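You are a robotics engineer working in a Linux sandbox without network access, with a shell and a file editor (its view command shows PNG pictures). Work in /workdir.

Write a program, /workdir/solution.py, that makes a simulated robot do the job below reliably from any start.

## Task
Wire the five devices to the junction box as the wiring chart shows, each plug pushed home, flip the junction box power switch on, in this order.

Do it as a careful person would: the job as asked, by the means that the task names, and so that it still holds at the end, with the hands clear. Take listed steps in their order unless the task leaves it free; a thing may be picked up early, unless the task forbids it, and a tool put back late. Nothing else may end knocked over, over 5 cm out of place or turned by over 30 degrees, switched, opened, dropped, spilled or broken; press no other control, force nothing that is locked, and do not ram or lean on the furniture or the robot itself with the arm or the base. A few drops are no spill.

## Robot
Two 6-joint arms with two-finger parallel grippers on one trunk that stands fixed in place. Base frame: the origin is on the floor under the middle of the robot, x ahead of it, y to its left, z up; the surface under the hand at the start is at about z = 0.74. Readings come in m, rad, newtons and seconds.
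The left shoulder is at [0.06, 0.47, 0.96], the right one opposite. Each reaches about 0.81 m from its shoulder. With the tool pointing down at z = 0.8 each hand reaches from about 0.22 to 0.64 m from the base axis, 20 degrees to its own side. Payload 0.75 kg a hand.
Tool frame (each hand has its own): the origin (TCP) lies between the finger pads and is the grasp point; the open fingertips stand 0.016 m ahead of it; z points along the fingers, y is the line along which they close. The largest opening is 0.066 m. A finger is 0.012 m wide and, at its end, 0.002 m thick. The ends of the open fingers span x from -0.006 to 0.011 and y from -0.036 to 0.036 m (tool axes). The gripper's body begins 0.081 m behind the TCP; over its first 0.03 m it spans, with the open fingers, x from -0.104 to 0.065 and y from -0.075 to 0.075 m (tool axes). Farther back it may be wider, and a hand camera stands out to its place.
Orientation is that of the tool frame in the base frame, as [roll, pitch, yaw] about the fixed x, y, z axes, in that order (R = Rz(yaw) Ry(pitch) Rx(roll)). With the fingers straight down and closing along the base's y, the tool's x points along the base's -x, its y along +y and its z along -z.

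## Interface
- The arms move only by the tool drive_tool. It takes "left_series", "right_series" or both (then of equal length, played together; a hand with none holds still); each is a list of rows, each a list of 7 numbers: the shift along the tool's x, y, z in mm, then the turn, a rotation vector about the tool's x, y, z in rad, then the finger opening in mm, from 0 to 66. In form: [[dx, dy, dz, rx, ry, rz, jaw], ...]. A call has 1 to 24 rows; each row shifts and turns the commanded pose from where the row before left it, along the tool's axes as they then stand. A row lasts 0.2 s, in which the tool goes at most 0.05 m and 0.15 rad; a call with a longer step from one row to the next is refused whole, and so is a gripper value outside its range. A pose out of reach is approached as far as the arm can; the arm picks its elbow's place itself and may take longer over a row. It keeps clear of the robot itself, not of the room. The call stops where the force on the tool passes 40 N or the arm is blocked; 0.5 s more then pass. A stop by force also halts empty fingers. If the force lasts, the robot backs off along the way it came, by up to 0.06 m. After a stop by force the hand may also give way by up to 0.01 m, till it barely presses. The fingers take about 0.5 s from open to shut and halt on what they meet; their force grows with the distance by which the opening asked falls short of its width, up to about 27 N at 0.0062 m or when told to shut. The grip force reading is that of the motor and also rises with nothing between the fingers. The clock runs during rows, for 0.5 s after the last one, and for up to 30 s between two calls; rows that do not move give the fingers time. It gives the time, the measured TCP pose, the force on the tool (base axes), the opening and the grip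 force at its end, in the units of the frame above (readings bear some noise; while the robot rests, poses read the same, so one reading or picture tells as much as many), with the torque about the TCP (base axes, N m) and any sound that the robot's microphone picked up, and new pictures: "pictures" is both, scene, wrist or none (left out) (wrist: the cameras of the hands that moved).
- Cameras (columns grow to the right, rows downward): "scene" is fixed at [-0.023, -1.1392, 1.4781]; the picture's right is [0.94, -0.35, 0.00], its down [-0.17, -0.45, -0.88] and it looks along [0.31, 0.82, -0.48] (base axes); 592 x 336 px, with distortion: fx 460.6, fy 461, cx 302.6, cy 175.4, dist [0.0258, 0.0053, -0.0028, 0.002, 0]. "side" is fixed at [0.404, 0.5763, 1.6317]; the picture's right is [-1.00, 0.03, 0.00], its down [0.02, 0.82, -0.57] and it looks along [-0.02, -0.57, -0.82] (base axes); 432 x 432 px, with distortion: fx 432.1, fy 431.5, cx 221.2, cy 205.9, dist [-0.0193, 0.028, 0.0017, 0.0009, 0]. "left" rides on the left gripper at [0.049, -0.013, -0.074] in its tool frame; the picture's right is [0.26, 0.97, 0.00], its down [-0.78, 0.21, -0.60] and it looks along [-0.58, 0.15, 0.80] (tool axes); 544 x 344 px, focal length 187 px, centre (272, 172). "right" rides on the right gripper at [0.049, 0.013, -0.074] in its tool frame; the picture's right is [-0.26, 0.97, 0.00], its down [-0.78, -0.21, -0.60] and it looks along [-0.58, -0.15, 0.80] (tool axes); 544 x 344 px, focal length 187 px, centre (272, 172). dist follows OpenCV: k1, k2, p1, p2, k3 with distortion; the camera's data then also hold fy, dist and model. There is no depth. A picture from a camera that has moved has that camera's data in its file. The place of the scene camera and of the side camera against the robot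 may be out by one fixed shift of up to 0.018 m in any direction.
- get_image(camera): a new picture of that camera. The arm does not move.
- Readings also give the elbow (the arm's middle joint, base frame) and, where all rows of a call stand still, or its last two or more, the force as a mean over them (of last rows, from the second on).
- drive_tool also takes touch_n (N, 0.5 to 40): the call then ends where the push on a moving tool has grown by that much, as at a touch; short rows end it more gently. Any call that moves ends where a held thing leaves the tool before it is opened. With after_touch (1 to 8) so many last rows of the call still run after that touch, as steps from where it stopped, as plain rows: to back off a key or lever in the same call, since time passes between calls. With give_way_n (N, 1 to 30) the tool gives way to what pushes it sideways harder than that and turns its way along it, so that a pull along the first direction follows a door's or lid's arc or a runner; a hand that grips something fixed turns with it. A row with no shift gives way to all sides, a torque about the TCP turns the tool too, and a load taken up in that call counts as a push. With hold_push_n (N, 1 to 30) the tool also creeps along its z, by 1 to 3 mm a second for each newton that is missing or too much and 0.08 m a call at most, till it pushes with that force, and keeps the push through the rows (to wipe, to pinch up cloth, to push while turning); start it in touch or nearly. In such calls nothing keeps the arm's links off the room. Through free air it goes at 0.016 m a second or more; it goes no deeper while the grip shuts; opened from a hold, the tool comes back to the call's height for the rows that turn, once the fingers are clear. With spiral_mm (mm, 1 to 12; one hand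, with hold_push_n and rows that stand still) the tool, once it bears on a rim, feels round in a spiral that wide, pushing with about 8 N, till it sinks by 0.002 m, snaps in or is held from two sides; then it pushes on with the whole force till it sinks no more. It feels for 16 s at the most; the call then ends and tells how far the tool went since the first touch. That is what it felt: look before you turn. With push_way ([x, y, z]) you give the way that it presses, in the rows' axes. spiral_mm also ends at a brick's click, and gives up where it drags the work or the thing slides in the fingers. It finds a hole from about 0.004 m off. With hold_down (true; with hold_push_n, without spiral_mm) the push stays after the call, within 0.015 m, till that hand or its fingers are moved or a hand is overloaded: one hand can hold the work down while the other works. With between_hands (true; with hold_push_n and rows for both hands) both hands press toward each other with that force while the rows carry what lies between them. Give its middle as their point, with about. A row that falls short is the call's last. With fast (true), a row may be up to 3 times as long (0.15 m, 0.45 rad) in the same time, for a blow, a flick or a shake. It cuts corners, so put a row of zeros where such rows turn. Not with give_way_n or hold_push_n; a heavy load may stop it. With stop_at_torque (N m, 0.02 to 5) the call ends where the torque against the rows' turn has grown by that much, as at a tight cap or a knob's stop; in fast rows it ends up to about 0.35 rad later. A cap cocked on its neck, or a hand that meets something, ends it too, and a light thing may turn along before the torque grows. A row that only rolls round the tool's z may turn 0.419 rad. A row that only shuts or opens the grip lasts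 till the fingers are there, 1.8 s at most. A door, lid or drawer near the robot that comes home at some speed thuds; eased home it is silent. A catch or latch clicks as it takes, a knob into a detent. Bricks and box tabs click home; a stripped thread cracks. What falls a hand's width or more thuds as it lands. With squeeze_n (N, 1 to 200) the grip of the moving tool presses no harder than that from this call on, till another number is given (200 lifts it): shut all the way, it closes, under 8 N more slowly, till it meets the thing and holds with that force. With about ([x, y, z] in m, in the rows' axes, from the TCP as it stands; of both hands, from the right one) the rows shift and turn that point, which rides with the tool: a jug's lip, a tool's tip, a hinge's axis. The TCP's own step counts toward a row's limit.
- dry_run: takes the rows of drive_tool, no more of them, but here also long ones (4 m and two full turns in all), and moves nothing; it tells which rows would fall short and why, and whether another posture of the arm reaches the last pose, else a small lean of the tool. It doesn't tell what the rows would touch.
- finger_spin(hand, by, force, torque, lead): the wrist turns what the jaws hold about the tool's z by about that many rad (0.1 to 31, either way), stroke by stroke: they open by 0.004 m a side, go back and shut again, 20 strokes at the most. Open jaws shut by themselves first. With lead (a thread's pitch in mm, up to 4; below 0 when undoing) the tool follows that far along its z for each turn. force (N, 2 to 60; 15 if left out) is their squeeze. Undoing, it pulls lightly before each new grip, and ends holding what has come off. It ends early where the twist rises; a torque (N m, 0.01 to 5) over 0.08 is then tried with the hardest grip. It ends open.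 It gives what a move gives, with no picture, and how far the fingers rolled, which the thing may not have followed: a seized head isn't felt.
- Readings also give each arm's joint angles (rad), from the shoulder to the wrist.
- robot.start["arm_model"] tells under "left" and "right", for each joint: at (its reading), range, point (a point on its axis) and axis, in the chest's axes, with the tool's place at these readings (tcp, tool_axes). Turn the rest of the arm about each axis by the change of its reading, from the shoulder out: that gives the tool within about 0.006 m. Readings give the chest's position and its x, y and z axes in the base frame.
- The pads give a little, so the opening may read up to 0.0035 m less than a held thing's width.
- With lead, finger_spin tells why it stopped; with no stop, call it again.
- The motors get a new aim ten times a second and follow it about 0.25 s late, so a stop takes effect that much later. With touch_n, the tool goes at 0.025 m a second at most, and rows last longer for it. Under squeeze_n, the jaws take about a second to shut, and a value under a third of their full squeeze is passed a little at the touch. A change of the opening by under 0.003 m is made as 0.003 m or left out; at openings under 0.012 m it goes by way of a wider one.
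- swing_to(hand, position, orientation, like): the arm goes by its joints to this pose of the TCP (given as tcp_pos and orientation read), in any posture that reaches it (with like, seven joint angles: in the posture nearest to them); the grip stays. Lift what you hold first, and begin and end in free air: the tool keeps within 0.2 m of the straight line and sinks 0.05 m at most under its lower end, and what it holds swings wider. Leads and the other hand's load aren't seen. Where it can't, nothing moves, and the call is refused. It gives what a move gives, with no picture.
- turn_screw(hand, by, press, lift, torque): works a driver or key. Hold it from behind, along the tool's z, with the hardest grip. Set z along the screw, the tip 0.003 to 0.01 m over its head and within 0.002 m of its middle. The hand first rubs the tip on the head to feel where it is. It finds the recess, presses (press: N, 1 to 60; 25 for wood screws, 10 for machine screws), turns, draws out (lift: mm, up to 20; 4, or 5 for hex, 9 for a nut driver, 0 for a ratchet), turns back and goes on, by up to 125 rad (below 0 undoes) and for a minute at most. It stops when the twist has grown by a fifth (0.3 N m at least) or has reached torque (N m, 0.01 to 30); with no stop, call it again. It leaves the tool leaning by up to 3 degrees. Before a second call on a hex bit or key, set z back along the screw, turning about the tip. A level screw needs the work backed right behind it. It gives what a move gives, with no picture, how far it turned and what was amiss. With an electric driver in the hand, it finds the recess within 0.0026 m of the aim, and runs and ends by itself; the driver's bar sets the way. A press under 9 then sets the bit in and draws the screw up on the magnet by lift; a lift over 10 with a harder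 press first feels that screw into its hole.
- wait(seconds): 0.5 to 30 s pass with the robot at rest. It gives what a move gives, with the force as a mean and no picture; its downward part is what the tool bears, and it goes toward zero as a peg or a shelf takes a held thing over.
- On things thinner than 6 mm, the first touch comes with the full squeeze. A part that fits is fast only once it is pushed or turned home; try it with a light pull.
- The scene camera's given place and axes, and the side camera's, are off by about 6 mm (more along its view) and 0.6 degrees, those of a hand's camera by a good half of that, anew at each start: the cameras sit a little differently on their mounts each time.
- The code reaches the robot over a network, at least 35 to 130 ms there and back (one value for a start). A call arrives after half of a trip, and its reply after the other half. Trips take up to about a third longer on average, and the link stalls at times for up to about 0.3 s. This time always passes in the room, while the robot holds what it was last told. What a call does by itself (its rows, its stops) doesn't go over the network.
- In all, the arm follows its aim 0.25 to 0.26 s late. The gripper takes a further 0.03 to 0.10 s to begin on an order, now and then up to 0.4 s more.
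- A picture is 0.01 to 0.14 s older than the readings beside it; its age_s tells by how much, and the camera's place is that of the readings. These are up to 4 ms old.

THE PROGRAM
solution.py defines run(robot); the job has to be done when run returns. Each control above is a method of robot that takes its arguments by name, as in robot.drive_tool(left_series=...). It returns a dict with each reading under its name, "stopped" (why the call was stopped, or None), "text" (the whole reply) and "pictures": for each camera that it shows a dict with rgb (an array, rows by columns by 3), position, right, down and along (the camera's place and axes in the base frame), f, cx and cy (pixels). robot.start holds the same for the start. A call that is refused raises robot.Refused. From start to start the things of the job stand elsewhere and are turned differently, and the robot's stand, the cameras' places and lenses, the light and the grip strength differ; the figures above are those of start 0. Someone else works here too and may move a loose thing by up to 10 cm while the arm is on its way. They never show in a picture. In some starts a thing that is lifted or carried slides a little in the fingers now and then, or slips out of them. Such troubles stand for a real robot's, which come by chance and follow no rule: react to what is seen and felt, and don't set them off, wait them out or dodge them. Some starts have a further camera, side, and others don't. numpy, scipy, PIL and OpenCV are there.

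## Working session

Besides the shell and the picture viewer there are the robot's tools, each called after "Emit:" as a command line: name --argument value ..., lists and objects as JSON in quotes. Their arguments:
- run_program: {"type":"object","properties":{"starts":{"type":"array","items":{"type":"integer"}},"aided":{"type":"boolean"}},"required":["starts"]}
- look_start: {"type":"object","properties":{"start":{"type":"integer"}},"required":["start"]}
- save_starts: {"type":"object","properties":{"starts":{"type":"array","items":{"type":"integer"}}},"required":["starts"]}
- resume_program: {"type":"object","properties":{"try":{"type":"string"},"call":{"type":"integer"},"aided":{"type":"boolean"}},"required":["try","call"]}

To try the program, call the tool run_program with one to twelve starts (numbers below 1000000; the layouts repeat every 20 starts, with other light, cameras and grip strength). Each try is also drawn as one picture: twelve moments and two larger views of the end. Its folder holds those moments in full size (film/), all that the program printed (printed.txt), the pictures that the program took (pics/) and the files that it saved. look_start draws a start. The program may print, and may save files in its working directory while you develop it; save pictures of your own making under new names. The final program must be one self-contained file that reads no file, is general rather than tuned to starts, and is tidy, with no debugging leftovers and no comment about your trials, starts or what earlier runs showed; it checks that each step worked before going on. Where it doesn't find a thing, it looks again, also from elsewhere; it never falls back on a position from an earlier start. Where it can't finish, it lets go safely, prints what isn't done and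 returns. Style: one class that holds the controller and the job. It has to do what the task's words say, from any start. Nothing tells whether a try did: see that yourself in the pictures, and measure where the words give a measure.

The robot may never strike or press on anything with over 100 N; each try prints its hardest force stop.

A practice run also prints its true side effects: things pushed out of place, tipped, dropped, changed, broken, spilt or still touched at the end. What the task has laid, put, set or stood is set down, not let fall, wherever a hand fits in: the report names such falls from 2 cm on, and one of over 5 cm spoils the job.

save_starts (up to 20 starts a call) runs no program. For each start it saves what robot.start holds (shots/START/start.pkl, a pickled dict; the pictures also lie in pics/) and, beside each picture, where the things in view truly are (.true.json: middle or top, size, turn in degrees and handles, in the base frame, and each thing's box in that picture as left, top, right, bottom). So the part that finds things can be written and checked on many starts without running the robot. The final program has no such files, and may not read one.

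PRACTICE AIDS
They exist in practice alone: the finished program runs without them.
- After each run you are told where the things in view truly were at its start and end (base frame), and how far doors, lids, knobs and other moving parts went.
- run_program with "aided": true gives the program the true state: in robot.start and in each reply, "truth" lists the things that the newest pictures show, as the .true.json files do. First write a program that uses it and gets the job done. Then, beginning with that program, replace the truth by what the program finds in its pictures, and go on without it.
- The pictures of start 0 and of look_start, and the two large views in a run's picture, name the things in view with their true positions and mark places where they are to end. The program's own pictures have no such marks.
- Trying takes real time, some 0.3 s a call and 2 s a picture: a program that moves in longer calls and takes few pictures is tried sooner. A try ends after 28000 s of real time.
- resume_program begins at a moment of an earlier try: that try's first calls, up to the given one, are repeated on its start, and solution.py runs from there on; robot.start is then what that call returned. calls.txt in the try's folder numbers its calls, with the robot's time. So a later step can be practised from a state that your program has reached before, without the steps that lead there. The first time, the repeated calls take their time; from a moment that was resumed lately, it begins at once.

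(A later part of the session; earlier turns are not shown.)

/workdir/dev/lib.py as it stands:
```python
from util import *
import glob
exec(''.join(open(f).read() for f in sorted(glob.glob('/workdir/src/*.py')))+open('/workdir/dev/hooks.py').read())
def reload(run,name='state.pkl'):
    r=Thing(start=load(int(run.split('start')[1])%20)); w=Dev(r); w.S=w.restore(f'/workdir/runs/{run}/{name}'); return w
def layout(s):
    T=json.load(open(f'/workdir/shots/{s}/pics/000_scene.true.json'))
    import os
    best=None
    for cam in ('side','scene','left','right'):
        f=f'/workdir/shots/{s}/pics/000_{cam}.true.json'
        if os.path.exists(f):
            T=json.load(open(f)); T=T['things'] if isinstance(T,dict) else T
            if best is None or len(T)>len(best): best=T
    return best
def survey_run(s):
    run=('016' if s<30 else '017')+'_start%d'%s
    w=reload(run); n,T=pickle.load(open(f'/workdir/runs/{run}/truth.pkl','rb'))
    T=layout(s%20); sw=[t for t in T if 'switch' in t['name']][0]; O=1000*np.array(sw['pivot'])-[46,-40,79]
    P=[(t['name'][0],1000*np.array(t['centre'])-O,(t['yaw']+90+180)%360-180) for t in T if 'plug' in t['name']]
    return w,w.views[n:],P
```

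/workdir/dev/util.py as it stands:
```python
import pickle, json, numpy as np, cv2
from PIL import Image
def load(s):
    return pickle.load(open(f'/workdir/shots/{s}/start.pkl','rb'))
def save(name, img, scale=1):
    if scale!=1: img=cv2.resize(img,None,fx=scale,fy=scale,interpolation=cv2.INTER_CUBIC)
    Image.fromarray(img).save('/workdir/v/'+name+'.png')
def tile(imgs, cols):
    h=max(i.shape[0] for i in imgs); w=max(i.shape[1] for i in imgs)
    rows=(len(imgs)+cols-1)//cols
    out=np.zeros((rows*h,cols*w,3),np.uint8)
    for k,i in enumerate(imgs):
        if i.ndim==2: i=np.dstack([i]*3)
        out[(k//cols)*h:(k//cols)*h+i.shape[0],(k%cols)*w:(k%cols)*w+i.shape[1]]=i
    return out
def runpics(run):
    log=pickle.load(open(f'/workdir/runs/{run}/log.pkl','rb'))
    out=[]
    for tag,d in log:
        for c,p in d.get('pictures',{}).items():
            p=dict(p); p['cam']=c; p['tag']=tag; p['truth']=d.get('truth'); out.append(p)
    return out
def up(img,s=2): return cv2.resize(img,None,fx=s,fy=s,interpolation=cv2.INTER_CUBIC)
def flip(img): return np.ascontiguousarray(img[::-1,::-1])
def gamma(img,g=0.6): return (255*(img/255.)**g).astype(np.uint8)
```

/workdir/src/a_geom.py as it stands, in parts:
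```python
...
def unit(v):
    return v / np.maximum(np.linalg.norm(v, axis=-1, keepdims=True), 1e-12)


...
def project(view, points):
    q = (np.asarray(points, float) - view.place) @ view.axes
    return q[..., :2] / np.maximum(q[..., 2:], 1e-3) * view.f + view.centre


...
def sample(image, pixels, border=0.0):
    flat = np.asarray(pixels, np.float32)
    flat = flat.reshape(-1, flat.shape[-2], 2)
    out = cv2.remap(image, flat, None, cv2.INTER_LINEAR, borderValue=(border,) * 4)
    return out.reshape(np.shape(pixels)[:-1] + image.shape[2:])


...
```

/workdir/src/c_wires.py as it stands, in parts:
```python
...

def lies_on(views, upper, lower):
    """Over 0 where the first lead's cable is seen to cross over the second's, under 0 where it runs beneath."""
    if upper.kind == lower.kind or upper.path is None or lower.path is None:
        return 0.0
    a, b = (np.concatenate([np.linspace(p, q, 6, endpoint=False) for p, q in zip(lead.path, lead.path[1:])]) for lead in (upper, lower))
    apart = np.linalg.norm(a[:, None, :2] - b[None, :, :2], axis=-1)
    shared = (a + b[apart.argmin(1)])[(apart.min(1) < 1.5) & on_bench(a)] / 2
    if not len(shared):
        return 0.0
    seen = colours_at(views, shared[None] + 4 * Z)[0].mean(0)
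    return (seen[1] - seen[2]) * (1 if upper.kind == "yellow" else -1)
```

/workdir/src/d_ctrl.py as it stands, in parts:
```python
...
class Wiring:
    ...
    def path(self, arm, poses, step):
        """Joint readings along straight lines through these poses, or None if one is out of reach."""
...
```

View /workdir/v/m1.png

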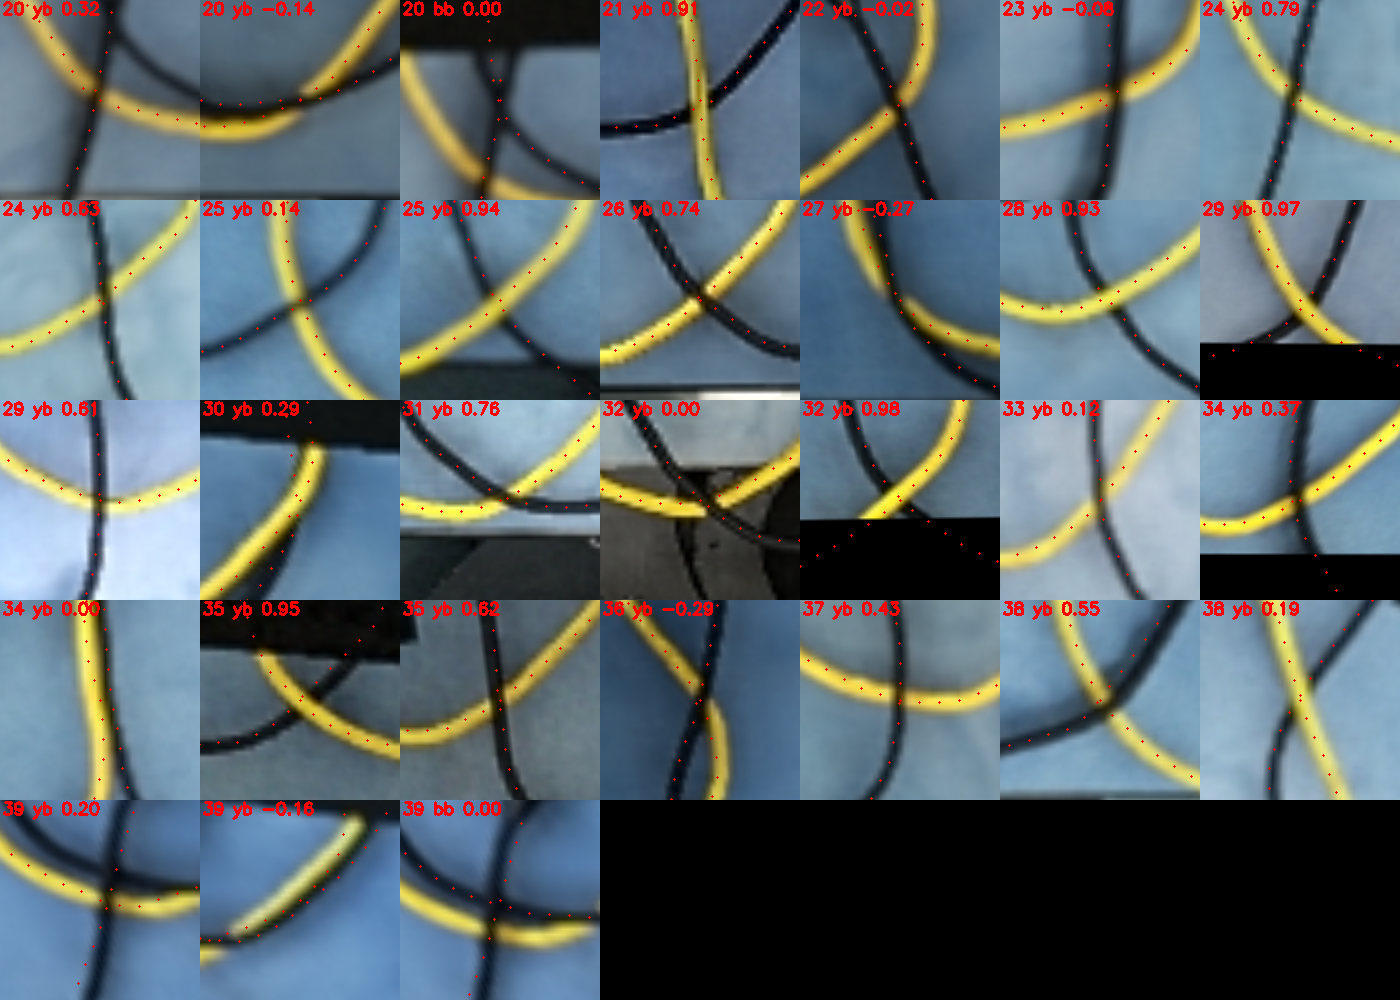

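```bash
cd /workdir; python3 - <<'E'
s=open('src/c_wires.py').read()
a=s.index('def lies_on')
s=s[:a]+'''def lies_on(views, upper, lower):
    """1 where the first lead's cable crosses over the second's, -1 where beneath it, 0 where that is not seen."""
    if upper.kind == lower.kind or upper.path is None or lower.path is None:
        return 0
    if upper.kind == "black":
        return -lies_on(views, lower, upper)
    yellow, black = (np.linspace(lead.path[:-1], lead.path[1:], 6, False, axis=1).reshape(-1, 3) for lead in (upper, lower))
    apart = np.linalg.norm(yellow[:, None, :2] - black[None, :, :2], axis=-1).min(1)
    if apart.min() > 2.5:
        return 0
    stretch = np.abs(np.arange(len(apart)) - apart.argmin()) < 24
    across = unit(np.cross(np.gradient(yellow, axis=0), Z))
    points = (yellow[:, None] + np.arange(-6, 6.1)[:, None] * across[:, None])[stretch]
    view = max(views, key=lambda v: sample(v.maps, project(v, points)).sum(-1).min() * unit(v.place - points[0, 0])[2])
    rgb = sample(view.rgb, project(view, points)).astype(float)
    amount = np.maximum(rgb[..., :2].mean(-1) - rgb[..., 2], 0).sum(1)
    return amount.min() / np.percentile(amount, 75)
'''
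open('src/c_wires.py','w').write(s)
E
cd dev; python3 p5.py $(seq 20 39) >/dev/null
```

```text
(no output)
```

View /workdir/v/m1.png

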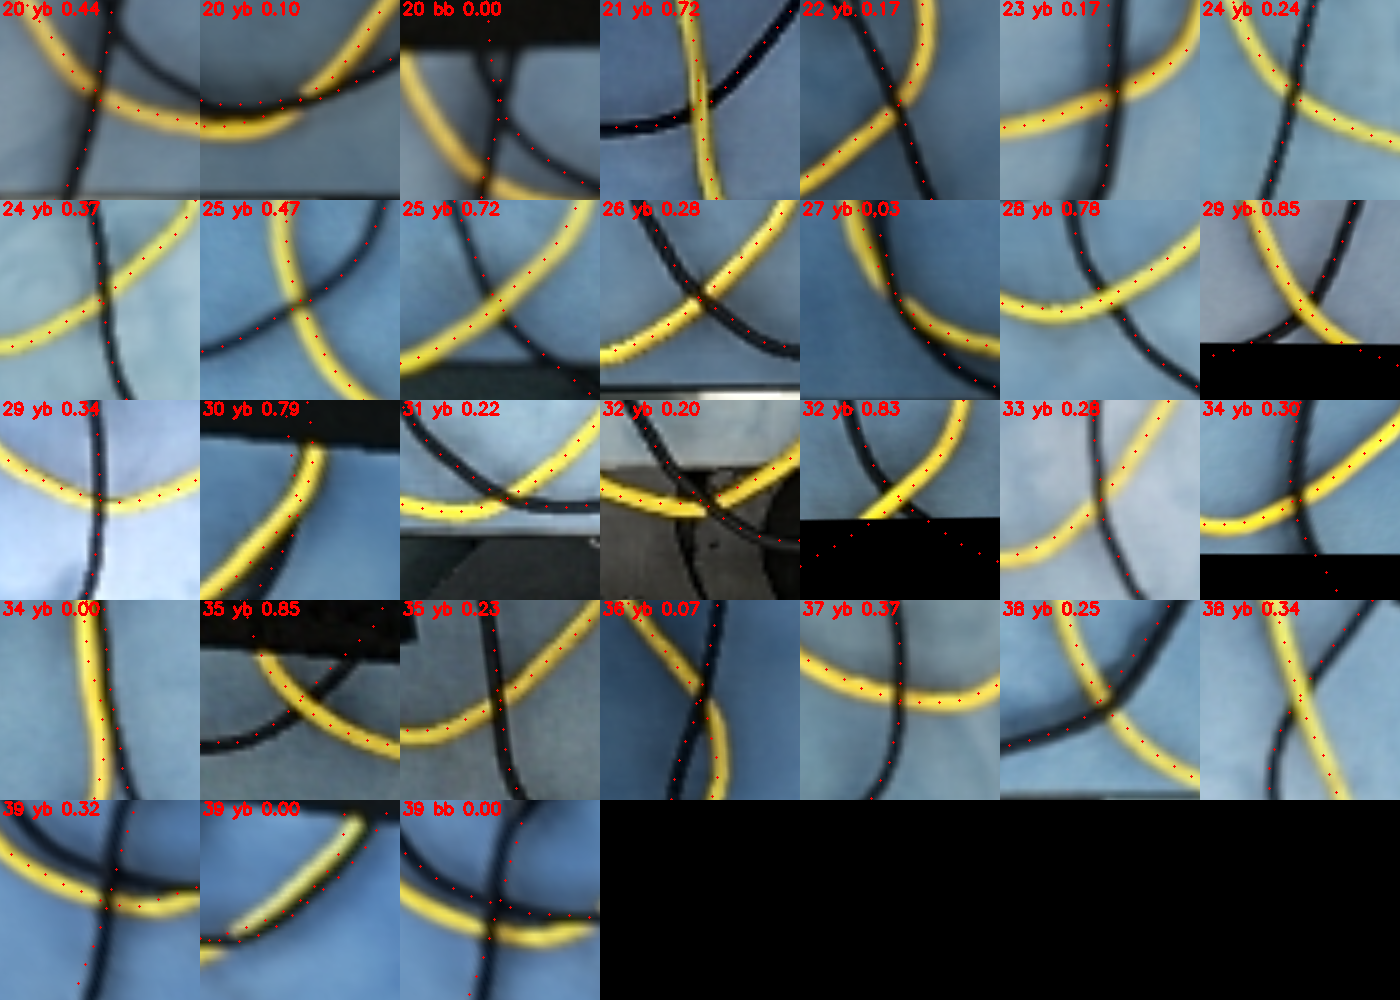

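```bash
cd /workdir; python3 - <<'E'
s=open('src/c_wires.py').read()
s=s.replace("    return amount.min() / np.percentile(amount, 75)","    return 1 if amount.min() > 0.6 * np.percentile(amount, 75) else -1")
open('src/c_wires.py','w').write(s)
E
cd dev; cat > m4.py <<'E'
from lib import *
w=reload('015_start0'); V=[v for v in w.views[16:] if v.gap>20]
print([v.place.round() for v in V])
save('m1',tile([up(flip(V[i].rgb),1.4) for i in (3,6,7,9)],2))
E
python3 m4.py
```

```text
[array([-147.,   58.,  251.]), array([-144., -119.,  250.]), array([-144.,  123.,  250.]), array([-145.,  -52.,  249.]), array([-144.,  -14.,  262.]), array([-140., -249.,  257.]), array([-144.,  193.,  252.]), array([-148.,   38.,  252.]), array([-149.,   20.,  257.]), array([-147., -187.,  253.])]
```

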